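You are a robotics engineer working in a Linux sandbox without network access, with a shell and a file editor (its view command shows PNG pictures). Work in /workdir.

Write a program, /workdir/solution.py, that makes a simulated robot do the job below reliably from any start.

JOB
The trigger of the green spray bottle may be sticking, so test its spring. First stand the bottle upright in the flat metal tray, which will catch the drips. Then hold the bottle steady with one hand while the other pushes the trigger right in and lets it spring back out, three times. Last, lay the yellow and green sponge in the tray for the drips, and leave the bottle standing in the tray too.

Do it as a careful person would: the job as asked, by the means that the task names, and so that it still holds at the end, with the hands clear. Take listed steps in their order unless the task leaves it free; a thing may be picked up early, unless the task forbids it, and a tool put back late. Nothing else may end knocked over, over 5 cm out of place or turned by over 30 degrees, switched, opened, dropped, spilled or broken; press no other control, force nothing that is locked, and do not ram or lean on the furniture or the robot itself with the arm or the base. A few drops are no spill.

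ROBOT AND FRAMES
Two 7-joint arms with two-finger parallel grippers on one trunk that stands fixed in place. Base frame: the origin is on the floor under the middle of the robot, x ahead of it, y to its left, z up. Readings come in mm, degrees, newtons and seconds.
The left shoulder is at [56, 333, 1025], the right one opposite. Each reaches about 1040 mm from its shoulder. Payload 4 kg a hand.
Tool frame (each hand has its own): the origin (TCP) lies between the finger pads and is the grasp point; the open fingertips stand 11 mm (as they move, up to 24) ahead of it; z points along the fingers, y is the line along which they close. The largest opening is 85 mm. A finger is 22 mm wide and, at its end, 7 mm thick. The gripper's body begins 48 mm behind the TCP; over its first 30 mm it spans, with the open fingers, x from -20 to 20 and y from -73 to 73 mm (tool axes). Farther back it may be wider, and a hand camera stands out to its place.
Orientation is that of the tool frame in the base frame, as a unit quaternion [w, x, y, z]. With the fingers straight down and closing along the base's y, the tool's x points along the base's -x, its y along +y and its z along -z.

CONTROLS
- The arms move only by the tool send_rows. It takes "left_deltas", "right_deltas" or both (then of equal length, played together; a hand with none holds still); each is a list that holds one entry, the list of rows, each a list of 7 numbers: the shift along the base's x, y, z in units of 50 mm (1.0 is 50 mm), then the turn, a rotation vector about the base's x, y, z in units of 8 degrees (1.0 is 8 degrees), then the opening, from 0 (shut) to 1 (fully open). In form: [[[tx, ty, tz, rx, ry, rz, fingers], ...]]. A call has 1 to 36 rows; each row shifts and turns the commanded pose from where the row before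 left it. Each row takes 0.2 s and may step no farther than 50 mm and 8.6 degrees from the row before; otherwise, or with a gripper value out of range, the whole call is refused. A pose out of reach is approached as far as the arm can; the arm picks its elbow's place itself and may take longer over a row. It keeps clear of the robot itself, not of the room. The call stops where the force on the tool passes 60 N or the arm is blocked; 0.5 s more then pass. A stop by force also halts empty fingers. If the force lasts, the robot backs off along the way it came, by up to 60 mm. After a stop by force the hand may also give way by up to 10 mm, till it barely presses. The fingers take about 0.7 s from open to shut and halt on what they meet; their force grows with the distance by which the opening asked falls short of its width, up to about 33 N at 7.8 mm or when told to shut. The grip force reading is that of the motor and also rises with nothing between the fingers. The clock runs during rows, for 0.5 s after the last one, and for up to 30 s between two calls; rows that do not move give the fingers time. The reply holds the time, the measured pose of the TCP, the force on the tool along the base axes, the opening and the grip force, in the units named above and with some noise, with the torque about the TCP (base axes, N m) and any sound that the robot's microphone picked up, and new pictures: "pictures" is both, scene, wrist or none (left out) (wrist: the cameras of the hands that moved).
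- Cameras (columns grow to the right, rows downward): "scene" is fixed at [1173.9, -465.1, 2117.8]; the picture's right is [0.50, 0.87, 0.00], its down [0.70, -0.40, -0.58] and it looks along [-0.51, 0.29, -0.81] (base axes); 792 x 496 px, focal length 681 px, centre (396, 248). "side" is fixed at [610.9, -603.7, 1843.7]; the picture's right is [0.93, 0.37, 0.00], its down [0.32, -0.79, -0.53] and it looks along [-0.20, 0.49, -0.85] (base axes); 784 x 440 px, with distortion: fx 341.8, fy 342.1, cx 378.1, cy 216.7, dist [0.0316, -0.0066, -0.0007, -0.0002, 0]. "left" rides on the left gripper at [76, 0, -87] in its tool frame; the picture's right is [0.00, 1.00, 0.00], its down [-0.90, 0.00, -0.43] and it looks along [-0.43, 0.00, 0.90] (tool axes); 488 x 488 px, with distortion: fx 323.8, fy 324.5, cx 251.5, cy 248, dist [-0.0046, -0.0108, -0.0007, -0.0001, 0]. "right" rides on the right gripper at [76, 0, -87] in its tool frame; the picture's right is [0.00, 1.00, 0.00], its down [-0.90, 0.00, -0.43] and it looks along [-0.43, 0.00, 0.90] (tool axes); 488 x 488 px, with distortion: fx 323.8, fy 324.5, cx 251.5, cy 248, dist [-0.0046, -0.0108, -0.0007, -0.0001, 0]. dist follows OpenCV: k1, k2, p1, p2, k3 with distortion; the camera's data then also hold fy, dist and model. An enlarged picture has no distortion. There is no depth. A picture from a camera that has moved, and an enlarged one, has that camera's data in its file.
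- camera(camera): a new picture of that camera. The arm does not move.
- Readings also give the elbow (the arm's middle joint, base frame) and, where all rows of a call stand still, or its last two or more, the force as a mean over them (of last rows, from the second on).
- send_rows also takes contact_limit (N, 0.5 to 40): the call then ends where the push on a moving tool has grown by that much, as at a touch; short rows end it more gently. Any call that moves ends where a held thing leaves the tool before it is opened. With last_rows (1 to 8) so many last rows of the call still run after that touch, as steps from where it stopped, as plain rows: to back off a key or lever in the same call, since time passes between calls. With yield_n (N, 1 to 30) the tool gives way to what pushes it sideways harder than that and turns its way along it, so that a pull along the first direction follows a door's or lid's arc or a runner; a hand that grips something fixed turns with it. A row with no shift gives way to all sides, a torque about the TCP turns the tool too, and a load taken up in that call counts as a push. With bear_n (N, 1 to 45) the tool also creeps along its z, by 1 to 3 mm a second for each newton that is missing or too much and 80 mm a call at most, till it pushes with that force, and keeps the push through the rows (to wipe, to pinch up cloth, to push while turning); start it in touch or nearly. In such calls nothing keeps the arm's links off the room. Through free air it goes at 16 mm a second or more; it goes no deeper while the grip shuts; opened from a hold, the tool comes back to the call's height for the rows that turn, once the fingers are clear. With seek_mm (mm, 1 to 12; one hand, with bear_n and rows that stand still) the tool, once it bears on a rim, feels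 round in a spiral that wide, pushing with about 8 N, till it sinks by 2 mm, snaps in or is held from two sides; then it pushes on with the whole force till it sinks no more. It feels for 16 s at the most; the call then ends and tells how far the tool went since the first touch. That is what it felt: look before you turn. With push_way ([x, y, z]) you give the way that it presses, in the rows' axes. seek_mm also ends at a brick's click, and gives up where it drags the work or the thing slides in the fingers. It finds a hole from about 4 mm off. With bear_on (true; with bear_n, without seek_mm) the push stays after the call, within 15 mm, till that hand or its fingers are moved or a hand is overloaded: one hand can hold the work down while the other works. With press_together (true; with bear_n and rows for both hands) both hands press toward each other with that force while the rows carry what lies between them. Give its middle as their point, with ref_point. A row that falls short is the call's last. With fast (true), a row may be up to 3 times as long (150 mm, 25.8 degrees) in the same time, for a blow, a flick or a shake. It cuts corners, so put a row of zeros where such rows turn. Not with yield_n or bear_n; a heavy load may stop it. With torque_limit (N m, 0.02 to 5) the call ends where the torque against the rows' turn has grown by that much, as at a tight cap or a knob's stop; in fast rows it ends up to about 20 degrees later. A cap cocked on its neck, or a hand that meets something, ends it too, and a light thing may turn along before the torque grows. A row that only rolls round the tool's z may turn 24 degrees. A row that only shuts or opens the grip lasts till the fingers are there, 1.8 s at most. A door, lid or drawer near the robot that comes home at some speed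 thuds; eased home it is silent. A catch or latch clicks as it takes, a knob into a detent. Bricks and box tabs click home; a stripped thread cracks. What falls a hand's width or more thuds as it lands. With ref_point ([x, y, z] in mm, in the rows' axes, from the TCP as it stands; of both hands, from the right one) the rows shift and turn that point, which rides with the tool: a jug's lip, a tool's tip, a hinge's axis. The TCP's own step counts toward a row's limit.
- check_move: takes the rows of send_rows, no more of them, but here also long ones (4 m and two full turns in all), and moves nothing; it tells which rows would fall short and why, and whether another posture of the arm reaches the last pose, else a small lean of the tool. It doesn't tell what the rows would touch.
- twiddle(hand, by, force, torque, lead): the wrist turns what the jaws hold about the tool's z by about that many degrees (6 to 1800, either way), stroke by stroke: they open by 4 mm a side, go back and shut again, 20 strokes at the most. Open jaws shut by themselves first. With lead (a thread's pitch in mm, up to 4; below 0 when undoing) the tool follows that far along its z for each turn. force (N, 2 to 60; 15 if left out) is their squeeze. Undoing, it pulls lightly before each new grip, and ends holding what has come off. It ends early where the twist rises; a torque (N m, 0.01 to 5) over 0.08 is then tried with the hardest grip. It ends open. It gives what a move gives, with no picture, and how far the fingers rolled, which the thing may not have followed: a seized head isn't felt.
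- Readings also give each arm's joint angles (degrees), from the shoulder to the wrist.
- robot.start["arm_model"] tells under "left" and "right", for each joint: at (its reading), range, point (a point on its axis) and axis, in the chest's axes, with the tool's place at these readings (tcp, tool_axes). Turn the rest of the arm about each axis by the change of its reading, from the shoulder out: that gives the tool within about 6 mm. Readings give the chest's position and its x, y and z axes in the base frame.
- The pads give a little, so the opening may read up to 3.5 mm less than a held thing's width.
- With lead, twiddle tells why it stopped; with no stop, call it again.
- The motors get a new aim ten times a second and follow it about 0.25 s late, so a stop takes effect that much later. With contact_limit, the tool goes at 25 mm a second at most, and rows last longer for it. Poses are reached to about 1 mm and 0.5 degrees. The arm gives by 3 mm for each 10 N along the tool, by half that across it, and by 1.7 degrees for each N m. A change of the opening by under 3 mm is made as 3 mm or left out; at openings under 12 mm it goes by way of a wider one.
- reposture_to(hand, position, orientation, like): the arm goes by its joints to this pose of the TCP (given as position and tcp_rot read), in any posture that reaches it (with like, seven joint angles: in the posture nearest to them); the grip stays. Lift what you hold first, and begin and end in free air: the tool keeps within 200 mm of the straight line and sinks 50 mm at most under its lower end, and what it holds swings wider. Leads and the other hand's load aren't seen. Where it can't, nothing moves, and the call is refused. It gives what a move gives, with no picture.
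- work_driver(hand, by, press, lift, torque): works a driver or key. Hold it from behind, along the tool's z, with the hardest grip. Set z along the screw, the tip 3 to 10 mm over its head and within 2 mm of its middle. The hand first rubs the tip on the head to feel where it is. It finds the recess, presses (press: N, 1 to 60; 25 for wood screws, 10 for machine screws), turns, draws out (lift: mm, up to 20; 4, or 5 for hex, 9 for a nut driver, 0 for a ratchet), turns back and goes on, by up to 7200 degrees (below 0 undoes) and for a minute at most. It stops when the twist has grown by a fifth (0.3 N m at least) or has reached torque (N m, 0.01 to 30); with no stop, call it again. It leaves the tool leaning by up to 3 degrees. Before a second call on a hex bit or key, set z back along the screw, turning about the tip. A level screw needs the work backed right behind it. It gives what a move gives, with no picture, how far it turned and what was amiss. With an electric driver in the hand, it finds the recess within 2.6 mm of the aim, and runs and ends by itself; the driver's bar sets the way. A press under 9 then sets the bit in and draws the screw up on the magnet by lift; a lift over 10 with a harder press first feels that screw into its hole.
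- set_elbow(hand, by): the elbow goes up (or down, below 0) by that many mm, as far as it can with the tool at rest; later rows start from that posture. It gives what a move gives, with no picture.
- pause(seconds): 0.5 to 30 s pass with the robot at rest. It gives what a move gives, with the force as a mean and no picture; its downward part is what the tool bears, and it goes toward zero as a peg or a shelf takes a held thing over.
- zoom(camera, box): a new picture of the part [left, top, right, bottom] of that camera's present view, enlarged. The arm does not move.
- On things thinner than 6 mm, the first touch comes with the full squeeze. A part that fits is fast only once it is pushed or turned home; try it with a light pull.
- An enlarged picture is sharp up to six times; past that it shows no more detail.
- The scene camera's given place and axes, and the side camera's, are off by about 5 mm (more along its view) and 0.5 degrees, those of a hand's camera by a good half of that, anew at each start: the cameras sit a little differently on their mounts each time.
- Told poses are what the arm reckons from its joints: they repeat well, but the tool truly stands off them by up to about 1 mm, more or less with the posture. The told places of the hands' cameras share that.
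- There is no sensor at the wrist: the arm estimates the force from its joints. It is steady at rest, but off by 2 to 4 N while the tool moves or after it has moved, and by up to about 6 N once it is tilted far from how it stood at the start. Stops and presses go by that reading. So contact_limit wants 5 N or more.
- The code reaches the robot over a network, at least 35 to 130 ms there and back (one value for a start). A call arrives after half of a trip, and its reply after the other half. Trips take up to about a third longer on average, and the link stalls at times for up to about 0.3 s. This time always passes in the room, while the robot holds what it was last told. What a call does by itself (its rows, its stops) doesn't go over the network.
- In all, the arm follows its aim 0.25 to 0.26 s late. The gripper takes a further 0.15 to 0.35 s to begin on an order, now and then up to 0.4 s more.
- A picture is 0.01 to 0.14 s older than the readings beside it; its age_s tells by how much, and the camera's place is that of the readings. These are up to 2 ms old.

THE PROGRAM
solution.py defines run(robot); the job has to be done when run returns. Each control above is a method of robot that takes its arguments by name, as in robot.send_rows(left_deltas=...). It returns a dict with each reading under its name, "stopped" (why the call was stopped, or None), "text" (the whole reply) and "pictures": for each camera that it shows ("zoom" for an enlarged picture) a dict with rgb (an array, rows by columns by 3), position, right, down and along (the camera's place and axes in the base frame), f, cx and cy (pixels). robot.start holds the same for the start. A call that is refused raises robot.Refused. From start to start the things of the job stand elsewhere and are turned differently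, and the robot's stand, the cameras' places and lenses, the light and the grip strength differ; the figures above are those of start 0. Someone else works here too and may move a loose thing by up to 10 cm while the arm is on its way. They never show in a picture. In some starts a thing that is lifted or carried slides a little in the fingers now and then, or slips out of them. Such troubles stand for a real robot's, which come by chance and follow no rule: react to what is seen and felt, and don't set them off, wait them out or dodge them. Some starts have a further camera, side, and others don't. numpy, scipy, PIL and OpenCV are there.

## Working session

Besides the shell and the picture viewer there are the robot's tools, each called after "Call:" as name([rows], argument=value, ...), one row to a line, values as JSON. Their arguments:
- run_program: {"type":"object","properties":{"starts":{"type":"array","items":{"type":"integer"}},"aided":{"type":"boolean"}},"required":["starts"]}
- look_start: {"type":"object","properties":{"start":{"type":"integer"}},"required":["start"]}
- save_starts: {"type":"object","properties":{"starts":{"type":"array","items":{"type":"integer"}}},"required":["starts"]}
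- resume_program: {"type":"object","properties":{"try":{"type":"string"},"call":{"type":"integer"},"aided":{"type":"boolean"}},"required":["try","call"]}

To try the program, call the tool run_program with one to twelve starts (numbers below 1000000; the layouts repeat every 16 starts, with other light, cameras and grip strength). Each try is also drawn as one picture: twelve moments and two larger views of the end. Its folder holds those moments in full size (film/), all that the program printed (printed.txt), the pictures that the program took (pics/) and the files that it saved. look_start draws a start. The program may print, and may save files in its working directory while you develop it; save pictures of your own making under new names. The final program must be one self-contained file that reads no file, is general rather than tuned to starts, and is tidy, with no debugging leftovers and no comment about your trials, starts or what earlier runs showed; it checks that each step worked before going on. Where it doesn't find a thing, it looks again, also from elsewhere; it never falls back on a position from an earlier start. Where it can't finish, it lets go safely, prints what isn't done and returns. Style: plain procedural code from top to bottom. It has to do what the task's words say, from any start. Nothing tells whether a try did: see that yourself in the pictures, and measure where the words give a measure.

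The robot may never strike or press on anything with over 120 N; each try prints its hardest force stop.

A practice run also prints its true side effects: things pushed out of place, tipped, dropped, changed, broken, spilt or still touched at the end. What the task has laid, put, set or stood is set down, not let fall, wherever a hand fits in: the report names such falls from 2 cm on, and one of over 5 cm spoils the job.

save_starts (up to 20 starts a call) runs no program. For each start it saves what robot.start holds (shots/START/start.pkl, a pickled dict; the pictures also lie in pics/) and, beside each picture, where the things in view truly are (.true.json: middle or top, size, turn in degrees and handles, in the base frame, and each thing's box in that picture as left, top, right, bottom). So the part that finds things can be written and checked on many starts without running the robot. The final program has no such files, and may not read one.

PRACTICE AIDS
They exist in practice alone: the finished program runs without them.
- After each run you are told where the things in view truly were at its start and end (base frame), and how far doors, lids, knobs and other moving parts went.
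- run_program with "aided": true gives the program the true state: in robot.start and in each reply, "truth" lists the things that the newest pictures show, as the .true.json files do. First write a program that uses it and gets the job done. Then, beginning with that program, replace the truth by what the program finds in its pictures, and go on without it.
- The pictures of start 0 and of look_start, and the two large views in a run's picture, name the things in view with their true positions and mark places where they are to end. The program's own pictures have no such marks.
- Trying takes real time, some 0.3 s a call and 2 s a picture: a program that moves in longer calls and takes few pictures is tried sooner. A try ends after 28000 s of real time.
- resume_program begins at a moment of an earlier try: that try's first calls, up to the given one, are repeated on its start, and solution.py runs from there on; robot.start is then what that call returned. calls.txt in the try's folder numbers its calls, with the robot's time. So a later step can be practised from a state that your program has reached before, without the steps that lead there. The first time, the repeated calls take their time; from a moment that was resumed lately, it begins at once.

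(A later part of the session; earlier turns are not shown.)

```bash
cd /workdir; cat dev/main.py | head -520
```

```text
TRAY_FLOOR = 4.0
BOTTLE_FOOT = rings((0, 41, 26), (0, 20, 13))
# Where the bottle is gripped: height over its foot, width, and how far the fingers' middle stays behind it.
COLLAR = (174.0, 33.0, 13.0)
HEAD = (207.0, 24.0, 3.0)
NECK = (153.0, 27.0, 3.0)
LIFT = 40.0
SHOULDERS = {"left": np.array([56.0, 333.0]), "right": np.array([56.0, -333.0])}
SIDE = {"left": 1.0, "right": -1.0}
OTHER = {"left": "right", "right": "left"}
UP = np.array([0.0, 0.0, 1.0])


def wrap(degrees, period=360.0):
    return (degrees + period / 2) % period - period / 2


def bearing(vector):
    return math.degrees(math.atan2(vector[1], vector[0]))


def rotvec(matrix):
    return Rotation.from_matrix(matrix).as_rotvec(degrees=True)


def hand_axes(yaw, pitch=0.0, roll=0.0):
    return turn("z", yaw) @ turn("x", roll) @ turn("y", -pitch) @ np.diag([1.0, -1.0, -1.0])


def backed(pose, by):
    return pose[0] - by * pose[1][:, 2], pose[1]


def raised(pose, by):
    return pose[0] + by * UP, pose[1]


def hand_pose(rig, hand):
    w, x, y, z = rig["now"][hand + "_tcp_rot"]
    return np.array(rig["now"][hand + "_position"], float), Rotation.from_quat([x, y, z, w]).as_matrix()


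def force_on(rig, hand):
    return np.array(rig["now"][hand + "_ft_force"], float)


def width_of(rig, hand):
    return rig["now"][hand + "_grip_width"]


def row(shift, spin, opening):
    return [float(v) for v in (*(np.asarray(shift) / 50), *(np.asarray(spin) / 8), opening)]


def stages(start, end, long_way, step, swing):
    x, y, z, w = Rotation.from_matrix(end[1] @ start[1].T).as_quat()
    yaw = wrap(2 * math.degrees(math.atan2(z, w)))
    if long_way:
        yaw -= math.copysign(360, yaw)
    lean = rotvec(turn("z", -yaw) @ end[1] @ start[1].T)
    shift = end[0] - start[0]
    n = max(1, math.ceil(np.linalg.norm(shift) / step), math.ceil((abs(yaw) + np.linalg.norm(lean)) / swing))
    return [(start[0] + shift * s, turn("z", yaw * s) @ Rotation.from_rotvec(lean * s, degrees=True).as_matrix() @ start[1]) for s in np.linspace(0, 1, n + 1)]


def rows_through(poses, opening):
    return [row(b[0] - a[0], rotvec(b[1] @ a[1].T), opening) for a, b in zip(poses, poses[1:])]


def in_reach(rig, hand, rows):
    try:
        return "fall short" not in rig["robot"].check_move(**{hand + "_deltas": [rows]})["text"]
    except rig["robot"].Refused:
        return False


def route(rig, hand, poses):
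    """For each leg through these poses, whether the wrist has to turn the long way round; None if out of reach."""
    start, rows, ways = hand_pose(rig, hand), [], []
    for end in poses:
        far_turn = np.linalg.norm(rotvec(end[1] @ start[1].T)) > 40
        for long_way in (False, True)[:1 + far_turn]:
            leg = rows_through(stages(start, end, long_way, 250, 40), rig["opening"][hand])
            if in_reach(rig, hand, rows + leg):
                break
        else:
            return None
        start, rows, ways = end, rows + leg, ways + [long_way]
    return ways


def arrived(rig, hand, pose):
    position, axes = hand_pose(rig, hand)
    return np.linalg.norm(position - pose[0]) < 5 and np.linalg.norm(rotvec(axes @ pose[1].T)) < 3


def move(rig, hand, pose, long_way=False, step=40.0, **options):
    rows = rows_through(stages(hand_pose(rig, hand), pose, long_way, step, 8.0), rig["opening"][hand])
    for i in range(0, len(rows), 36):
        rig["now"] = rig["robot"].send_rows(**{hand + "_deltas": [rows[i:i + 36]]}, **options)
        if rig["now"]["stopped"]:
            break
    return arrived(rig, hand, pose)


def swing_to(rig, hand, pose, **posture):
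    x, y, z, w = Rotation.from_matrix(pose[1]).as_quat().tolist()
    try:
        rig["now"] = rig["robot"].reposture_to(hand=hand, position=pose[0].tolist(), orientation=[w, x, y, z], **posture)
    except rig["robot"].Refused:
        return False
    return arrived(rig, hand, pose)


def travel(rig, hand, pose, **options):
    ways = route(rig, hand, [pose])
    return bool(ways) and move(rig, hand, pose, ways[0], **options)


def rest(rig):
    rig["now"] = rig["robot"].pause(seconds=0.7)


def loaded(rig, hand):
    return 15 < width_of(rig, hand) and rig["opening"][hand] * 85 < 45


def set_jaws(rig, hand, width):
    rig["opening"][hand] = width / 85
    rig["now"] = rig["robot"].send_rows(**{hand + "_deltas": [[row(np.zeros(3), np.zeros(3), width / 85)]]})


def rise(rig, hand):
    position, axes = hand_pose(rig, hand)
    if position[2] < BENCH + 320:
        for back in (0.0, 0.08, 0.2):
            pose = np.append(position[:2] + back * (SHOULDERS[hand] - position[:2]), BENCH + 330), axes
            if route(rig, hand, [pose]):
                break
        move(rig, hand, pose)


def lower(rig, hand):
    """Lower what the hand holds, if anything, until it rests."""
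    if loaded(rig, hand):
        move(rig, hand, raised(hand_pose(rig, hand), -LIFT - 30), step=5, contact_limit=7)


def let_go(rig, hand):
    set_jaws(rig, hand, 85)
    move(rig, hand, backed(hand_pose(rig, hand), 80), step=20)


def look(rig, camera):
    return make_view(rig["robot"].camera(camera=camera)["pictures"][camera])


def perch(rig, hand, point):
    """Bring the hand's camera high over the near side of a point, with the elbow up."""
    outward = point[:2] - SHOULDERS[hand]
    distance = np.linalg.norm(outward)
    radius = np.clip(distance - 225, 330, 540)
    pitch = 17 + math.degrees(math.atan2(distance - radius - 30, 480))
    pose = np.append(SHOULDERS[hand] + outward * radius / distance, BENCH + 400), hand_axes(bearing(outward), pitch)
    if not arrived(rig, hand, pose):
        rise(rig, hand)
        if not swing_to(rig, hand, pose, like=[-SIDE[hand] * bearing(outward), -10, 0, 90, 0, 70, 0]):
            travel(rig, hand, pose)


def search(rig, hand, finder, hint):
    spots = [np.array([x, SIDE[hand] * y]) for x, y in ((600, 400), (600, 80), (560, 680), (780, 300))]
    for spot in spots if hint is None else [hint] + spots:
        perch(rig, hand, spot)
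        pose, score = finder(look(rig, hand))
        if pose is not None and np.linalg.norm(pose[:2] - spot[:2]) > 150:
            perch(rig, hand, pose)
            pose, score = finder(look(rig, hand))
        if score > 0.55:
            return pose
    return None


def locate(rig, finder, fixed_views, likely_hand):
    """The hand on a thing's side of the bench and the thing's pose, or None for the pose."""
    hint, _ = max((finder(view) for view in fixed_views), key=lambda f: f[1])
    first = likely_hand if hint is None else "left" if hint[1] > 0 else "right"
    for hand in (first, OTHER[first]):
        pose = search(rig, hand, finder, hint if hand == first else None)
        if pose is not None:
            return hand if pose[1] * SIDE[hand] > -150 else OTHER[hand], pose
        perch(rig, hand, np.array([600.0, 400.0 * SIDE[hand]]))
    return first, None


def offset(a, b):
    return np.linalg.norm(a[:2] - b[:2]) + 0.7 * abs(wrap(a[3] - b[3]))


def see_tray(rig, view, near, reach=150.0):
    middle, yaw, support = find_tray([view], near, reach)
    if support > 0.2:
        rig["tray"] = middle, yaw
    return support > 0.2


def locate_tray(rig, hand, hint):
    for spot in (hint, np.array([560.0, 0.0]), np.array([560.0, -220.0 * SIDE[hand]]), np.array([560.0, 220.0 * SIDE[hand]])):
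        perch(rig, hand, spot)
        if see_tray(rig, look(rig, hand), spot, 250.0):
            return True
    return False


def tray_axes(rig, hand):
    return turn("z", 90 * SIDE[hand] + wrap(rig["tray"][1] - 90, 180))[:2, :2]


def tray_place(rig, hand, along):
    """The point this far from the tray's middle toward the end on this hand's side, at an easy reach."""
    middle, axes = rig["tray"][0], tray_axes(rig, hand)
    return middle + axes @ [along, np.clip((540 - middle[0]) * axes[0, 1], -30, 30)]


def depth_in_tray(rig, outline, pose):
    """How far the points of a thing's outline lie inside the tray's outer edge."""
    middle, yaw = rig["tray"]
    points = (outline @ axes_of(pose).T + pose[:3])[:, :2]
    return (TRAY_HALF - np.abs((points - middle) @ turn("z", yaw)[:2, :2])).min(axis=1)


def rim_gap(rig, bottle):
    """How far the bottle's foot is from the tray's rim, inside or outside; below 0 when over it."""
    depth = depth_in_tray(rig, BOTTLE_FOOT, bottle)
    return max(-depth.max(), depth.min() - TRAY_RIM)


def stands_in_tray(rig, bottle):
    return bottle[4] == 0 and depth_in_tray(rig, BOTTLE_FOOT, bottle).min() > TRAY_RIM


def bottle_way(rig, hand, bottle, along):
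    """Where the bottle has yet to pass: beside the tray, broadside over the rim, and turned to face the other hand."""
    broadside = bottle[3] + wrap(rig["tray"][1] + 90 - bottle[3], 180)
    way = [np.array([*tray_place(rig, hand, at), BENCH, yaw, 0, 0, 0]) for at, yaw in ((250, broadside), (along, broadside), (along, -90 * SIDE[hand]))]
    if stands_in_tray(rig, bottle):
        return way[2:] if offset(bottle, way[2]) > 30 or abs(wrap(bottle[3] - way[2][3])) > 15 else []
    return way[1:] if offset(bottle, way[0]) < 45 else way


def head_grips(rig, hand, bottle):
    """Grips from above as (turn from the nozzle, lean toward the nozzle, roll, part), the deepest and straightest first."""
    present = bearing(hand_pose(rig, hand)[1][:, 0])
    spins = sorted((0, 180), key=lambda spin: abs(wrap(bottle[3] + spin - present)))
    for part, leans, rolls in ((COLLAR, (0, -18, 12, -36), (0,)), (HEAD, (0, -20, 20, -38, 38), (0, 7, -7))):
        for roll in rolls:
            for lean in leans:
                for spin in spins:
                    yield spin, lean, roll, part


def head_pose(bottle, grip):
    spin, lean, roll, part = grip
    axes = hand_axes(bottle[3], -lean, roll) @ turn("z", spin)
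    return bottle[:3] + UP * part[0] - part[2] * axes[:, 2], axes


def holds(rig, hand, part):
    return abs(width_of(rig, hand) - part[1]) < 3.5 and rig["now"][hand + "_grasp_force"] > 10


def beside(hand, pose):
    """A little to the side of a pose, from where the hand's camera sees past the bottle's head."""
    sideways = pose[1][:, 1]
    return pose[0] + math.copysign(60, (SHOULDERS[hand] - pose[0][:2]) @ sideways[:2]) * sideways, pose[1]


def refit_bottle(rig, hand, bottle):
    """The pose of the bottle if the hand's camera shows it upright, else None."""
    view = look(rig, hand)
    for _ in range(2):
        floor = BENCH + TRAY_FLOOR * (depth_in_tray(rig, BOTTLE_FOOT, bottle).min() > 0)
        pose, score = fit(view, BOTTLE, np.array([*bottle[:2], floor, *bottle[3:]]), STANDING)
        if score > 0.75 or (bottle := find_bottle(view)[0]) is None:
            break
        if bottle[4] != 0:
            return None
    return pose if score > 0.55 else None


def take_head(rig, hand, bottle, way):
    """Close the hand on the bottle so that it can go on along this way; give its pose and the grip, or None."""
    for _ in range(4):
        for grip in head_grips(rig, hand, bottle):
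            held = head_pose(bottle, grip)
            onward = [raised(head_pose(place, grip), LIFT) for place in [bottle] + way[:3 if grip[3] == COLLAR else 1]]
            ways = route(rig, hand, [beside(hand, backed(held, 80)), backed(held, 70), held] + (onward if way else []))
            if ways:
                break
        else:
            return None
        move(rig, hand, beside(hand, backed(held, 80)), ways[0])
        seen = refit_bottle(rig, hand, bottle)
        if seen is None:
            return None
        moved, bottle = offset(seen, bottle), seen
        if moved > 20:
            continue
        held = head_pose(bottle, grip)
        move(rig, hand, backed(held, 70))
        if move(rig, hand, held, step=10, contact_limit=8):
            seen = refit_bottle(rig, hand, bottle)
            if seen is not None and offset(seen, bottle) < 10:
                set_jaws(rig, hand, 0)
                if holds(rig, hand, grip[3]):
                    return bottle, grip
        let_go(rig, hand)
    return None


def held_place(pose, grip):
    position, axes = pose
    x, y, _ = position + grip[3][2] * axes[:, 2]
    return np.array([x, y, BENCH, bearing(axes[:, 1]) + 90 + grip[0], 0, 0, 0])


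def aloft(rig, pose, grip):
    """This pose of the hand at carrying height: the bottle clear of the rim, and elsewhere too low to topple if it falls."""
    place = held_place(pose, grip)
    return raised(head_pose(place, grip), np.clip(LIFT + 10 - rim_gap(rig, place), LIFT / 2, LIFT))


def sag(rig, hand, grip):
    """How far the held bottle has to rise to pass the tray's rim, as the other hand's camera sees it."""
    guess = held_place(hand_pose(rig, hand), grip) + [0, 0, TRAY_RIM, 0, 0, 0, 0]
    pose, score = fit(look(rig, OTHER[hand]), BOTTLE, guess, [0, 0, 8, 0, 0, 0, 0])
    return np.clip(BENCH + LIFT - 6 - (pose if score > 0.45 else guess)[2], 0, 30)


def carry(rig, hand, grip, goal):
    """Carry the bottle in short, felt steps. If it slides down or is held up, go no farther than level ground and give False."""
    part, end = grip[3], aloft(rig, head_pose(goal, grip), grip)
    ways = route(rig, hand, [end])
    if not ways:
        return False
    rest(rig)
    slid, extra = False, 0.0
    for stage in stages(hand_pose(rig, hand), end, ways[0], 30, 24):
        stage = raised(aloft(rig, stage, grip), extra)
        stopped = not arrived(rig, hand, stage) and not move(rig, hand, stage, step=10, contact_limit=5)
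        if stopped or not holds(rig, hand, part):
            rest(rig)
        here = hand_pose(rig, hand)
        slid = slid or not holds(rig, hand, part) or (stopped and part == HEAD)
        held_up = np.linalg.norm(here[0] - stage[0]) > 45
        if (slid or held_up) and rim_gap(rig, held_place(here, grip)) > 8:
            return False
        if slid and loaded(rig, hand):
            extra = np.clip(extra + sag(rig, hand, grip), 14, 45)
            move(rig, hand, raised(aloft(rig, here, grip), extra), step=10)
        if not loaded(rig, hand):
            return False
    return not slid


def righting(bottle, heading, lean, spin):
    """Poses of a hand on the neck of a fallen bottle, from lying to standing with the fingers toward this heading."""
    heel = np.append(bottle[:2], BENCH)
    axes = hand_axes(bottle[3], lean) @ turn("z", spin)
    position = bottle[:3] + NECK[0] * axes_of(bottle)[:, 2] - NECK[2] * axes[:, 2]
    poses = []
    for s in np.linspace(0, 1, 13):
        swing = turn("z", bottle[3] + s * wrap(heading - bottle[3])) @ turn("y", -s * (bottle[4] - 4)) @ turn("z", -bottle[3])
        poses.append((heel + swing @ (position - heel), swing @ axes))
    return poses


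def withdrawn(pose):
    position, axes = backed(pose, 115)
    return np.append(position[:2], max(position[2], pose[0][2])), axes


def right_bottle(rig, hand, bottle):
    """Take a fallen bottle by the neck, swing it up over its heel and stand it on level ground; give where, or None."""
    outward = bearing(bottle[:2] - SHOULDERS[hand])
    for lean, aside, spin in itertools.product((0, 15), (0, -45, 45, -90, 90), (0, 180)):
        manner = outward + aside * SIDE[hand], lean, spin
        poses = righting(bottle, *manner)
        ways = route(rig, hand, [backed(poses[0], 170), poses[0]] + poses[3::3] + [withdrawn(poses[-1]), raised(withdrawn(poses[-1]), 120)])
        if ways:
            break
    else:
        return None
    set_jaws(rig, hand, 50)
    move(rig, hand, backed(poses[0], 170), ways[0])
    seen, score = fit(look(rig, hand), BOTTLE, bottle, LYING, 400)
    if score > 0.6 and offset(seen, bottle) < 30:
        bottle = seen
        poses = righting(bottle, *manner)
        move(rig, hand, backed(poses[0], 80))
        move(rig, hand, poses[0], step=10, contact_limit=7)
        set_jaws(rig, hand, 0)
        for pose in poses[1:]:
            if loaded(rig, hand):
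                move(rig, hand, pose, step=12)
    if loaded(rig, hand):
        position, axes = raised(hand_pose(rig, hand), 25)
        bottle = np.array([*position[:2], BENCH, 0, 0, 0, 0])
        depth = depth_in_tray(rig, np.zeros((1, 3)), bottle)[0]
        level = bottle[:2] if not -55 < depth < 75 else tray_place(rig, hand, 85 if depth > 0 else 255)
        move(rig, hand, (position, axes), step=10)
        move(rig, hand, (position + np.append(level - bottle[:2], 0), axes), step=10)
        lower(rig, hand)
        bottle[:2] = level
    set_jaws(rig, hand, 50)
    rest(rig)
    move(rig, hand, withdrawn(hand_pose(rig, hand)), step=10)
    set_jaws(rig, hand, 85)
    return bottle


def stand_bottle(rig, hand, bottle, along):
    """Stand the bottle in the tray, facing the other hand; give its pose, or None."""
    seen = bottle
    for _ in range(12):
        bottle = search(rig, hand, find_bottle, bottle) if seen is None else seen
        if bottle is None or not locate_tray(rig, OTHER[hand], rig["tray"][0]):
            return None
        seen = None
        if bottle[4] != 0:
            bottle = right_bottle(rig, hand, bottle)
            if bottle is None:
                return None
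            continue
        way = bottle_way(rig, hand, bottle, along)
        if not way:
            return bottle
        taken = take_head(rig, hand, bottle, way)
        if taken is None:
            continue
        bottle, grip = taken
        move(rig, hand, aloft(rig, head_pose(bottle, grip), grip), step=10)
        for _ in range(6 if grip[3] == COLLAR else 1):
            if not way or not carry(rig, hand, grip, way[0]):
                break
            see_tray(rig, look(rig, OTHER[hand]), rig["tray"][0])
            way = bottle_way(rig, hand, way[0], along)
        bottle = held_place(hand_pose(rig, hand), grip)
        lower(rig, hand)
        let_go(rig, hand)
        travel(rig, hand, beside(hand, hand_pose(rig, hand)))
        seen = refit_bottle(rig, hand, bottle)
    return None


def push_rows(holder, way, pushes, braces):
    steps = {OTHER[holder]: pushes, holder: braces}
    return {hand + "_deltas": [[row(step * way, np.zeros(3), 0) for step in steps[hand]]] for hand in steps}


def trigger_out(rig, pusher, bottle):
    pose, score = fit(look(rig, pusher), BOTTLE, np.array([*bottle[:6], 10]), [3, 3, 3, 0, 0, 0, 6], 300)
    return score > 0.6 and pose[6] < 14


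def press_trigger(rig, holder, bottle):
    """Push in small steps, the holder bracing against them, until the trigger is at its stop; then draw back."""
    pusher, way = OTHER[holder], -axes_of(bottle)[:, 0]
    home, start, unloaded = hand_pose(rig, holder)[0], hand_pose(rig, pusher)[0], force_on(rig, pusher)
    pushed = braced = drift = 0.0
    touch, closed, right_in = None, [], False
    for step in [18.0] + [2.5] * 36:
        brace = 0.0 if touch is None else drift
        rig["now"] = rig["robot"].send_rows(**push_rows(holder, way, [step], [-brace]))
        pushed, braced = pushed + step, braced + brace
        drift = (hand_pose(rig, holder)[0] - home) @ way
        closed.append((hand_pose(rig, pusher)[0] - start) @ way - drift)
        force = (unloaded - force_on(rig, pusher)) @ way
        if touch is None and drift > 0.7:
            touch = closed[-1]
        right_in = touch is not None and closed[-1] - touch > 9 and closed[-1] - closed[-3] < 1.5
        if right_in or force > 50 or closed[-1] > 58 or rig["now"]["stopped"]:
            break
    seen_out = trigger_out(rig, pusher, bottle)
    rig["now"] = rig["robot"].send_rows(**push_rows(holder, way, [(28 - pushed) / 2] * 2 + [-28], [braced / 2] * 2 + [0]))
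    return right_in and not seen_out


def springs_back(rig, pusher, bottle):
    for _ in range(3):
        if trigger_out(rig, pusher, bottle):
            return True
        rest(rig)
    return False


def test_trigger(rig, holder, bottle, wanted):
    """Hold the bottle and work its trigger; give the number of full strokes."""
    pusher, strokes = OTHER[holder], 0
    taken = take_head(rig, holder, bottle, [])
    if taken is None:
        return 0
    bottle, grip = taken
    way = -axes_of(bottle)[:, 0]
    camera_side = np.cross(way, UP) * SIDE[holder]
    ready = bottle[:3] + UP * 164 - way * 100, np.column_stack([camera_side, np.cross(way, camera_side), way])
    away = raised(backed(ready, 90), 30)
    if stands_in_tray(rig, bottle):
        set_jaws(rig, pusher, 0)
        if travel(rig, pusher, away) and move(rig, pusher, ready, step=25):
            while strokes < wanted and holds(rig, holder, grip[3]) and press_trigger(rig, holder, bottle):
                strokes += 1
                print("Trigger pushed right in: it", "sprang back." if springs_back(rig, pusher, bottle) else "wasn't seen to spring back.")
            move(rig, pusher, away)
        set_jaws(rig, pusher, 85)
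    let_go(rig, holder)
    return strokes
```

```bash
cd /workdir; sed -n 520,660p dev/main.py
```

```text
def sponge_grips(hand, sponge):
    outward = bearing(sponge[:2] - SHOULDERS[hand])
    yaw = outward + wrap(sponge[3] - outward, 180)
    for pitch, roll in ((20, 0), (38, 0), (30, 12), (30, -12), (0, 0), (50, 0), (30, 24), (30, -24)):
        yield yaw - sponge[3], pitch, roll


def sponge_pose(sponge, grip):
    axes = hand_axes(sponge[3] + grip[0], grip[1], grip[2])
    return sponge[:3] + UP * (8 + 0.5 * abs(grip[2])) - 6 * axes[:, 2], axes


def refit_sponge(rig, hand, sponge):
    view = look(rig, hand)
    pose, score = fit(view, SPONGE, sponge, STANDING)
    if score < 0.75:
        pose, score = max((pose, score), find_sponge(view), key=lambda f: f[1])
    pose[3] = sponge[3] + wrap(pose[3] - sponge[3], 180)
    return pose if score > 0.6 else None


def holds_sponge(rig, hand):
    return rig["now"][hand + "_grasp_force"] > 2.5


def take_sponge(rig, hand, sponge):
    """Close the hand gently on the sponge; give its pose and the grip, or None."""
    for _ in range(4):
        for grip in sponge_grips(hand, sponge):
            held = sponge_pose(sponge, grip)
            ways = route(rig, hand, [raised(backed(held, 140), 100), backed(held, 140), backed(held, 55), held])
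            if ways:
                break
        else:
            return None
        move(rig, hand, raised(backed(held, 140), 100), ways[0])
        for distance in (140, 55):
            move(rig, hand, backed(sponge_pose(sponge, grip), distance))
            seen = refit_sponge(rig, hand, sponge)
            if seen is None:
                return None
            moved, sponge = offset(seen, sponge), seen
            if moved > 20:
                break
        else:
            held = sponge_pose(sponge, grip)
            move(rig, hand, backed(held, 50))
            move(rig, hand, held, step=10, contact_limit=7)
            set_jaws(rig, hand, 44)
            if holds_sponge(rig, hand):
                return sponge, grip
            let_go(rig, hand)
    return None


def carry_sponge(rig, hand, sponge, grip, bottle):
    """Carry the sponge to the free end of the tray and put it down; give where it should lie."""
    move(rig, hand, raised(sponge_pose(sponge, grip), LIFT), step=12)
    for _ in range(4):
        view = look(rig, OTHER[hand])
        see_tray(rig, view, rig["tray"][0])
        seen, score = find_bottle(view)
        bottle = seen if score > 0.6 else bottle
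        along = (bottle[:2] - rig["tray"][0]) @ tray_axes(rig, hand)[:, 0] + 160
        goal = np.array([*tray_place(rig, hand, np.clip(along, 60, 125)), BENCH + 16, -grip[0], 0, 0, 0])
        above = raised(sponge_pose(goal, grip), LIFT)
        if not holds_sponge(rig, hand) or np.linalg.norm(hand_pose(rig, hand)[0] - above[0]) < 20 or not travel(rig, hand, above, step=20):
            break
    position, axes = hand_pose(rig, hand)
    if holds_sponge(rig, hand):
        move(rig, hand, (position - UP * (LIFT - TRAY_FLOOR), axes), step=5, contact_limit=7)
    let_go(rig, hand)
    return position


def lay_sponge(rig, hand, sponge, bottle):
    for _ in range(8):
        if sponge is None or not locate_tray(rig, OTHER[hand], rig["tray"][0]):
            return False
        if depth_in_tray(rig, SPONGE[0][2], sponge).min() > TRAY_RIM:
            return True
        taken = take_sponge(rig, hand, sponge)
        sponge = search(rig, hand, find_sponge, sponge if taken is None else carry_sponge(rig, hand, *taken, bottle))
    return False


def do_job(rig):
    """Give what isn't done, or None."""
    pictures = rig["robot"].start["pictures"]
    fixed_views = [make_view(pictures[camera]) for camera in ("scene", "side") if camera in pictures]
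    for hand in SIDE:
        rise(rig, hand)
    holder, bottle = locate(rig, find_bottle, fixed_views, "left")
    if bottle is None:
        return "all of the job, as the bottle wasn't found"
    tray, _, _ = find_tray(fixed_views)
    if not locate_tray(rig, OTHER[holder], np.array([560.0, 0.0]) if tray is None else tray):
        return "all of the job, as the tray wasn't found"

    strokes = 0
    for _ in range(4):
        bottle = stand_bottle(rig, holder, bottle, 85)
        if bottle is None:
            return "standing the bottle in the tray, the test of its trigger and laying the sponge"
        strokes += test_trigger(rig, holder, bottle, 3 - strokes)
        if strokes == 3:
            break
        bottle = search(rig, holder, find_bottle, bottle)
    else:
        return f"the test of the trigger ({strokes} of 3 strokes made) and laying the sponge"

    perch(rig, holder, rig["tray"][0])
    carrier, sponge = locate(rig, find_sponge, fixed_views, OTHER[holder])
    if carrier == holder and sponge is not None:
        bottle = stand_bottle(rig, holder, search(rig, holder, find_bottle, bottle), -45)
    if bottle is None or not lay_sponge(rig, carrier, sponge, bottle):
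        return "laying the sponge in the tray"
    bottle = search(rig, holder, find_bottle, bottle)
    if bottle is None or not stands_in_tray(rig, bottle) and stand_bottle(rig, holder, bottle, 85) is None:
        return "leaving the bottle standing in the tray"
    return None


def run(robot):
    rig = {"robot": robot, "now": robot.start, "opening": {"left": 1.0, "right": 1.0}}
    try:
        undone = do_job(rig)
    except robot.Refused as refusal:
        undone = f"the rest of the job, as the robot refused a move ({refusal})"
    for hand in SIDE:
        if rig["opening"][hand] < 1:
            lower(rig, hand)
            let_go(rig, hand)
        rise(rig, hand)
    print("The job is done." if undone is None else f"Not done: {undone}.")
```

```bash
cd /workdir; cat dev/vision.py; cat dev/logwrap.py dev/stage_slip.py dev/stage_topple.py dev/digest.py dev/show.sh
```

```text
import itertools
import math

import cv2
import numpy as np
from scipy.optimize import minimize
from scipy.spatial.transform import Rotation

BENCH = 860.0
GREEN, ORANGE, YELLOW, WHITE = 1, 2, 3, 4
TRAY_HALF = np.array([195.0, 135.0])
TRAY_RIM = 18.0
PIVOT = np.array([35.5, 0.0, 203.0])

# A thing's pose is [x, y, z, yaw, tilt, spin about its own axis, trigger angle]; these are the steps by which a fit varies it.
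STANDING = [5, 5, 0, 8, 0, 0, 0]
LYING = [5, 5, 5, 6, 4, 20, 0]


def turn(axis, degrees):
    c, s = math.cos(math.radians(degrees)), math.sin(math.radians(degrees))
    if axis == "x":
        return np.array([[1, 0, 0], [0, c, -s], [0, s, c]])
    if axis == "y":
        return np.array([[c, 0, s], [0, 1, 0], [-s, 0, c]])
    return np.array([[c, -s, 0], [s, c, 0], [0, 0, 1]])


def rings(*sections):
    angles = np.linspace(0, 2 * np.pi, 20, endpoint=False)
    return np.array([[a * np.cos(t), b * np.sin(t), h] for h, a, b in sections for t in angles])


def slab(half_width, *outline):
    return np.array([[u, v, h] for u, h in outline for v in (-half_width, half_width)], float)


BOTTLE = [
    (GREEN, False, rings((0, 38, 23), (6, 41, 26), (78, 41, 26), (92, 38, 24.5), (108, 30, 21))),
    (GREEN, False, rings((108, 30, 21), (140, 13.5, 13.5))),
    (GREEN, False, rings((140, 13.5, 13.5), (165, 13.5, 13.5))),
    (ORANGE, False, rings((165, 16.5, 16.5), (182, 16.5, 16.5))),
    (ORANGE, False, rings((182, 11, 11), (196, 11, 11))),
    (ORANGE, True, slab(6, (41, 202), (46.5, 178), (39.5, 179), (33, 200))),
    (ORANGE, True, slab(6, (46.5, 178), (44.5, 158), (40, 158), (39.5, 179))),
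    (WHITE, False, slab(12, (43, 225), (43, 205.5), (11, 196), (11, 224))),
    (WHITE, False, slab(12, (11, 196), (-17, 196), (-24, 222), (11, 224))),
    (WHITE, False, slab(12, (-17, 196), (-35, 184), (-39, 189), (-32, 215), (-24, 222))),
    (ORANGE, False, slab(7.5, (43, 209.5), (57.5, 209.5), (57.5, 223), (43, 223))),
]


def pad(low, high):
    outline = [(45, 25), (43.5, 28.5), (40, 30)]
    return np.array([[x * i, y * j, h] for x, y in outline for i in (-1, 1) for j in (-1, 1) for h in (low, high)], float)


SPONGE = [(YELLOW, False, pad(-16, 9)), (GREEN, False, pad(9, 16))]


def ramp(x, low, high):
    return np.clip((x - low) / (high - low), 0, 1)


def make_view(picture):
    lens = np.array([[picture["f"], 0, picture["cx"] - 0.5], [0, picture.get("fy", picture["f"]), picture["cy"] - 0.5], [0, 0, 1]])
    rgb = picture["rgb"]
    if "dist" in picture:
        rgb = cv2.undistort(rgb, lens, np.array(picture["dist"], float))
    rgb = cv2.GaussianBlur(rgb.astype(np.float32), (0, 0), 0.7) + 4
    cast = np.median((rgb / rgb[..., 1:2])[::4, ::4].reshape(-1, 3), axis=0)
    r, g, b = np.moveaxis(rgb / np.clip(cast, [0.95, 1, 0.85], [1.2, 1, 1]).astype(np.float32), 2, 0)
    green = ramp(g / r, 1.15, 1.35) * ramp(g / b, 1.0, 1.1) * ramp(g, 14, 22)
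    return {
        "eye": np.array(picture["position"], float),
        "matrix": lens @ np.array([picture["right"], picture["down"], picture["along"]]),
        "focal": picture["f"],
        "grey": np.log(rgb.mean(axis=2) + 15),
        "rgb": rgb,
        "patches": cv2.connectedComponentsWithStats(cv2.morphologyEx((green > 0.5).astype(np.uint8), cv2.MORPH_CLOSE, np.ones((3, 3), np.uint8))),
        GREEN: green,
        ORANGE: np.maximum(ramp(r / b, 1.75, 2.3) * ramp(r / g, 1.15, 1.3), ramp(rgb[..., 0], 238, 252)) * ramp(g / b, 1.25, 1.5) * ramp(r, 25, 40),
        YELLOW: ramp(g / b, 1.3, 1.6) * ramp(g / r, 0.75, 0.85) * ramp(r / g, 0.75, 0.85),
    }


def project(view, points):
    q = (points - view["eye"]) @ view["matrix"].T
    return q[..., :2] / np.maximum(q[..., 2:], 1.0)


def onto_level(view, pixel, z):
    ray = np.linalg.solve(view["matrix"], [pixel[0], pixel[1], 1.0])
    return view["eye"] + ray * (z - view["eye"][2]) / min(ray[2], -1e-3)


def axes_of(pose):
    return turn("z", pose[3]) @ turn("y", pose[4]) @ turn("z", pose[5])


def placed(shape, pose):
    axes, swing = axes_of(pose), turn("y", pose[6])
    return [(colour, ((points - PIVOT) @ swing.T + PIVOT if hinged else points) @ axes.T + pose[:3]) for colour, hinged, points in shape]


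def draw(view, shape, pose, corner, size):
    canvas = np.zeros(size, np.uint8)
    parts = sorted(placed(shape, pose), key=lambda part: -np.linalg.norm(part[1].mean(axis=0) - view["eye"]))
    for colour, points in parts:
        pixels = np.clip(project(view, points) - corner, -4000, 4000)
        cv2.fillConvexPoly(canvas, cv2.convexHull((pixels * 16).astype(np.int32)), colour, shift=4)
    return canvas


def fit(view, shape, pose, steps, rounds=200):
    """Vary the entries of the pose that have a step until the shape covers its colours; give pose and overlap."""
    pixels = project(view, np.vstack([points for _, points in placed(shape, pose)]))
    margin = 6 + 0.2 * np.ptp(pixels, axis=0).max()
    low = np.maximum(pixels.min(axis=0) - margin, 0).astype(int)
    high = np.minimum(pixels.max(axis=0) + margin, view["grey"].shape[::-1]).astype(int)
    if (high - low).min() < 8:
        return pose, 0.0
    window = np.s_[low[1]:high[1], low[0]:high[0]]
    size = view["grey"][window].shape
    first = draw(view, shape, pose, low, size)
    patches = view["patches"][1][window]
    masks = {c: view[c][window] for c in {part[0] for part in shape} - {WHITE}}
    masks[GREEN] = masks[GREEN] * np.isin(patches, np.append(patches[first == GREEN], 0))
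    areas = {c: float(mask.sum()) + 10 for c, mask in masks.items()}
    weights = {c: math.sqrt(max(areas[c], (first == c).sum())) for c in masks}
    basis = np.diag(np.array(steps, float))[np.flatnonzero(steps)]

    def misfit(x):
        canvas = draw(view, shape, pose + x @ basis, low, size)
        total = 0.0
        for c, mask in masks.items():
            covered = mask[canvas == c]
            hit = float(covered.sum())
            total += weights[c] * hit / (areas[c] + 0.6 * (covered.size - hit))
        return -total / sum(weights.values())

    x = np.zeros(len(basis))
    for span in (1.0, -0.4):
        simplex = x + np.vstack([np.zeros(len(x)), span * np.eye(len(x))])
        x = minimize(misfit, x, method="Nelder-Mead", options={"initial_simplex": simplex, "maxfev": rounds // 2, "xatol": 0.02, "fatol": 1e-3}).x
    return pose + x @ basis, -misfit(x)


def blobs(view):
    """Middles of the largest green patches that lie over the bench."""
    count, _, stats, centres = view["patches"]
    found = []
    for i in sorted(range(1, count), key=lambda i: -stats[i, cv2.CC_STAT_AREA]):
        point = onto_level(view, centres[i], BENCH + 40)
        area = stats[i, cv2.CC_STAT_AREA] * (np.linalg.norm(point - view["eye"]) / view["focal"]) ** 2
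        if area > 400 and 250 < point[0] < 1050 and abs(point[1]) < 900:
            found.append(centres[i])
    return found[:4]


def best_fit(view, shape, guesses, steps):
    ranked = sorted((fit(view, shape, pose, [10, 10, 0, 0, 0, 0, 0], 30) for pose in guesses), key=lambda f: -f[1])
    return max((fit(view, shape, pose, steps, 60 * np.count_nonzero(steps)) for pose, _ in ranked[:4]), key=lambda f: f[1])


def sponge_at(view, pixel):
    x, y, _ = onto_level(view, pixel, BENCH + 32)
    return best_fit(view, SPONGE, [np.array([x, y, BENCH + 16, yaw, 0, 0, 0]) for yaw in range(0, 180, 30)], STANDING)


def bottle_at(view, pixel):
    x, y, _ = onto_level(view, pixel, BENCH + 70)
    upright = best_fit(view, BOTTLE, [np.array([x, y, BENCH, yaw, 0, 0, 0]) for yaw in range(0, 360, 24)], STANDING)
    if upright[1] > 0.75:
        return upright
    middle = onto_level(view, pixel, BENCH + 35)
    guesses = [np.array([*(middle - 65 * turn("z", yaw)[:, 0]), yaw, 90, spin, 0]) for yaw in range(0, 360, 24) for spin in (0, 90, 180, 270)]
    fallen = best_fit(view, BOTTLE, guesses, LYING)
    return fallen if fallen[1] > upright[1] + 0.15 and abs(fallen[0][4] - 90) < 25 else upright


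def find(view, thing_at, rival_at):
    """Pose and overlap of the best green patch for this thing, leaving out those that are plainly the other green thing."""
    best = (None, 0.0)
    for pixel in blobs(view):
        pose, score = thing_at(view, pixel)
        if score > max(best[1], 0.45) and rival_at(view, pixel)[1] < max(score, 0.75):
            best = (pose, score)
    return best


def find_bottle(view):
    return find(view, bottle_at, sponge_at)


def find_sponge(view):
    return find(view, sponge_at, bottle_at)


def find_tray(views, centre=(600.0, 0.0), reach=420.0):
    """Middle, yaw and support of the tray: the rectangle at rim height whose four sides lie on edges."""
    cell = 2.5
    half = np.round((TRAY_HALF - 10) / cell).astype(int)
    n = int(reach / cell + half[0])
    ticks = np.arange(-n, n + 1, dtype=np.float32) * cell
    grid = np.stack([*np.meshgrid(ticks + centre[0], ticks + centre[1]), np.full((len(ticks),) * 2, BENCH + 0.6 * TRAY_RIM)], axis=-1)
    tops = []
    for view in views:
        pixels = project(view, grid).astype(np.float32)
        tops.append(cv2.remap(view["grey"], pixels[..., 0], pixels[..., 1], cv2.INTER_LINEAR, borderValue=np.nan))
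    best = (None, 0.0, 0.0)
    for yaw in np.arange(0.0, 180.0, 2.0):
        spin = cv2.getRotationMatrix2D((n, n), yaw, 1.0)
        edges, seen = np.zeros((2, *grid.shape[:2]), np.float32), np.zeros(grid.shape[:2], np.float32)
        for top in tops:
            top = cv2.warpAffine(top, spin, top.shape, borderValue=np.nan)
            dx, dy = np.abs(cv2.Sobel(top, cv2.CV_32F, 1, 0)), np.abs(cv2.Sobel(top, cv2.CV_32F, 0, 1))
            inside = np.isfinite(dx + dy)
            edges += np.where(inside, [ramp(dx - 2 * dy, 0.1, 0.6), ramp(dy - 2 * dx, 0.1, 0.6)], 0)
            seen += inside
        edges = (edges + 0.05) / (seen + 0.3)
        ends = cv2.blur(edges[0], (9, 2 * half[1] - 12))
        sides = cv2.blur(edges[1], (2 * half[0] - 12, 9))
        clutter = cv2.blur(edges[0] + edges[1], tuple(2 * half - 20))
        four = [np.roll(ends, half[0], 1), np.roll(ends, -half[0], 1), np.roll(sides, half[1], 0), np.roll(sides, -half[1], 0)]
        score = (np.abs(np.prod(four, axis=0)) ** 0.25 - clutter)[half[0]:-half[0], half[0]:-half[0]]
        _, value, _, at = cv2.minMaxLoc(score)
        if value > best[2]:
            best = (np.array(centre) + turn("z", yaw)[:2, :2] @ (np.array(at) + half[0] - n) * cell, yaw, value)
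    return best


import json, sys, pickle
_run = run
np.set_printoptions(precision=1, suppress=True, linewidth=200)
_T = {}
def _truth(r):
    for t in r.get("truth") or []:
        _T[t["name"]] = t
    return {t["name"]: t for t in r.get("truth") or []}
def _short(t):
    out = []
    b = t.get("small spray bottle")
    if b:
        a = b["yaw"] + 180
        p = np.array(b["centre"]) - 8.5 * turn("z", a)[:, 0]
        out.append(f"B({p[0]:.0f},{p[1]:.0f},{b['foot_top_z'][0]:.0f} {wrap(a):.0f} t{b['tilt']})")
    if "small spray bottle trigger" in t: out.append(f"g{t['small spray bottle trigger']['now']}")
    if "drying tray" in t: out.append(f"T({t['drying tray']['centre'][0]:.0f},{t['drying tray']['centre'][1]:.0f} {t['drying tray']['yaw']:.0f})")
    if "sponge" in t: out.append("S({:.0f},{:.0f},{:.0f})".format(*t["sponge"]["centre"]))
    return " ".join(out)
class _Log:
    def __init__(s, robot):
        s.r = robot; s.start = robot.start; s.Refused = robot.Refused; s.n = 0; s.log = []
    def __getattr__(s, name):
        def call(**kw):
            f = sys._getframe(1); chain = []
            while f and len(chain) < 3: chain.append(f.f_code.co_name); f = f.f_back
            try:
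                r = getattr(s.r, name)(**kw)
            except s.r.Refused as e:
                print("REFUSED", name, chain, e); raise
            s.n += 1
            t = _truth(r)
            if name == "check_move":
                if "fall short" in r["text"]: print("   check:", r["text"][:130])
            elif name in ("camera", "zoom"):
                print(f"#{s.n} {name} {kw.get('camera')} {'<'.join(chain[1:])} {_short(t)}")
                p = dict(r["pictures"][kw["camera"] if name == "camera" else "zoom"])
                p["rgb"] = cv2.imencode(".png", p["rgb"])[1]
                pickle.dump({"pic": p, "truth": dict(_T), "seen": list(t), "chain": chain[1:], "camera": kw["camera"]}, open(f"v{s.n:03d}.pkl", "wb"))
            elif chain[0] != "press_trigger":
                h = kw.get("hand") or ("left" if "left_deltas" in kw else "right")
                extra = [l for l in r["text"].split("\n") if not l.startswith(("time", "left_", "right_", "chest", "left joints", "right joints"))]
                print(f"#{s.n} t{r['time']} {'<'.join(chain)} {h[0]} {np.round(r[h + '_position']).astype(int).tolist()} w{r[h + '_grip_width']} g{r[h + '_grasp_force']} F{r[h + '_ft_force']} q{np.round(r[h + '_joint angles']).astype(int).tolist()} {_short(t)} {' '.join(extra)[:150]}")
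            else:
                print(f"  press g{t['small spray bottle trigger']['now'] if 'small spray bottle trigger' in t else '?'} F {np.linalg.norm(r['right_ft_force']):.1f} L {r['left_position'][1]} R {r['right_position'][1]} w {r['left_grip_width']} {r['stopped'] or ''}")
            return r
        return call
def _spy(name):
    f = globals()[name]
    def g(*a, **k):
        out = f(*a, **k)
        if sys._getframe(1).f_code.co_name not in ("best_fit", "<genexpr>", "<listcomp>") or name != "fit":
            print("   ", name, out)
        return out
    globals()[name] = g
for _n in ("fit", "find_bottle", "find_sponge", "find_tray"): _spy(_n)
def run(robot):
    print("start", _short(_truth(robot.start)))
    log = _Log(robot)
    if "scene" not in robot.start.get("pictures", {}):
        log.start = dict(robot.start, pictures={"scene": robot.camera(camera="scene")["pictures"]["scene"]})
    _run(log)
    print("END" + " " * 3000)

_move = move
_S = {"k": None, "n": 0, "done": False}
def move(rig, hand, pose, long_way=False, step=40.0, **options):
    f = sys._getframe(1)
    ok = _move(rig, hand, pose, long_way, step, **options)
    if f.f_code.co_name == "carry" and not _S["done"]:
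        if _S["k"] is None:
            _S["k"] = 0
        place = held_place(hand_pose(rig, hand), f.f_locals["grip"])
        d = depth_in_tray(rig, np.zeros((1, 3)), place)[0]
        if d > -16:
            if _S["n"] == _S["k"]:
                _S["done"] = True
                print("STAGED SLIP at depth", round(d))
                z = np.zeros(3)
                rig["now"] = rig["robot"].send_rows(**{hand + "_deltas": [[row(z, z, 35.5 / 85)] * 5]})
                rig["now"] = rig["robot"].send_rows(**{hand + "_deltas": [[row(z, z, 0)]]})
                return False
            _S["n"] += 1
    return ok

_take_head = take_head
_S = {"done": False}
def take_head(rig, hand, bottle, way):
    out = _take_head(rig, hand, bottle, way)
    if out is None or _S["done"]:
        return out
    _S["done"] = True
    bottle, grip = out
    key = int(round(bottle[1] / 10))
    phi = _PHI(bottle)
    print("STAGED TOPPLE toward", phi)
    d = turn("z", phi)[:, 0]
    edge = bottle[:3] + d * ((BOTTLE_FOOT @ axes_of(bottle).T) @ d).max()
    p, a = hand_pose(rig, hand)
    for t in range(8, 49, 8):
        R = turn("z", phi) @ turn("y", t) @ turn("z", -phi)
        move(rig, hand, (edge + R @ (p - edge) + UP * 2, R @ a), step=15)
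    set_jaws(rig, hand, 85)
    rest(rig)
    move(rig, hand, backed(hand_pose(rig, hand), 70), step=10)
    move(rig, hand, raised(hand_pose(rig, hand), 120))
    return None
def _PHI(b):
    return {46: 95, 33: -80, 51: -90, 29: -90, 61: -70, 44: -100}.get(int(round(b[1] / 10)), 90 if int(b[1] / 10) % 2 else -90)
import sys,re,glob
import numpy as np
for d in sorted(sum((glob.glob(f'/workdir/runs/{a}_start*') for a in sys.argv[1:]),[]),key=lambda d:(d.split('/')[-1][:3],int(d.split('start')[-1]))):
    L=open(d+'/printed.txt').read().split('\n')
    g=[float(m.group(1)) for l in L for m in [re.match(r'  press g(-?\d+\.\d)',l)] if m]
    peaks=[];cur=0
    for v in g:
        if v>1: cur=max(cur,v)
        elif cur: peaks.append(cur);cur=0
    fmax=max([float(m.group(1)) for l in L for m in [re.match(r'  press \S+ F (\S+)',l)] if m],default=0)
    ang=[int(float(re.findall(r'-?\d+\.\d*',L[i+1].split(']')[0])[-1])) for i,l in enumerate(L) if 'trigger_out' in l]
    ev=[];last={};heldB=False;heldS=False
    for l in L:
        n=l.split()[0] if l.startswith('#') else ''
        if 'set_jaws<take_head' in l or 'set_jaws<right_b' in l: heldB=True
        if 'set_jaws<take_sponge' in l: heldS=True
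        for k,pat in (('B',r'B\((-?\d+),(-?\d+),(-?\d+) (-?\d+) t(\d+)'),('T',r'T\((-?\d+),(-?\d+)'),('S',r'S\((-?\d+),(-?\d+),(-?\d+)')):
            m=re.search(pat,l)
            if not m: continue
            v=np.array([int(x) for x in m.groups()])
            if k in last:
                dd=np.linalg.norm(v[:2]-last[k][:2])
                busy=(heldB and k=='B') or (k=='S' and heldS)
                if dd>(6 if k=='T' else 12) and not busy: ev.append(f'{n}{k}MOVED{dd:.0f}')
                if k=='B' and last[k][2]-v[2]>4 and 'lower' not in l: ev.append(f'{n}slide{last[k][2]-v[2]}')
                if k=='S' and last[k][2]-v[2]>4 and 'move<carry_sponge' not in l: ev.append(f'{n}Sslide{last[k][2]-v[2]}')
                if k=='B' and v[4]>5>=last[k][4]: ev.append(f'{n}tilt{v[4]}')
            last[k]=v
        if 'set_jaws<let_go' in l: heldB=heldS=False
        if 'move<stand_bottle' in l and re.search(' w2[0-9]',l): ev.append(n+'liftslip')
        if 'stopped' in l and 'as much as was asked' not in l: ev.append(n+'STOP:'+l.split('stopped')[1][9:50])
        if 'as much as was asked' in l and re.search('move<take_',l): ev.append(n+'TAKECONTACT')
        if 'REFUSED' in l or 'Traceback' in l: ev.append(l[:120])
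    print(d.split('/')[-1],'pk',peaks,'F',fmax,'ang',ang,'grasps',sum('set_jaws<take_head' in l for l in L),sum('set_jaws<take_sponge' in l for l in L),' '.join(ev),'|',' '.join(l.strip() for l in L if re.match('Not done|The job|Trigger.*wasn',l)))
# usage: show.sh RUN PATTERN
grep -E "$2" runs/$1/printed.txt | sed -E 's/ q\[[^]]*\]//; s/ S\([^)]*\)//; s/ g-?0\.0 T/ T/; s/; the commanded.*//; s/the force on the tool changed by as much as was asked/CONTACT/; s/<stand_bottle//; s/ \(left hand\)//' | cut -c1-170
```

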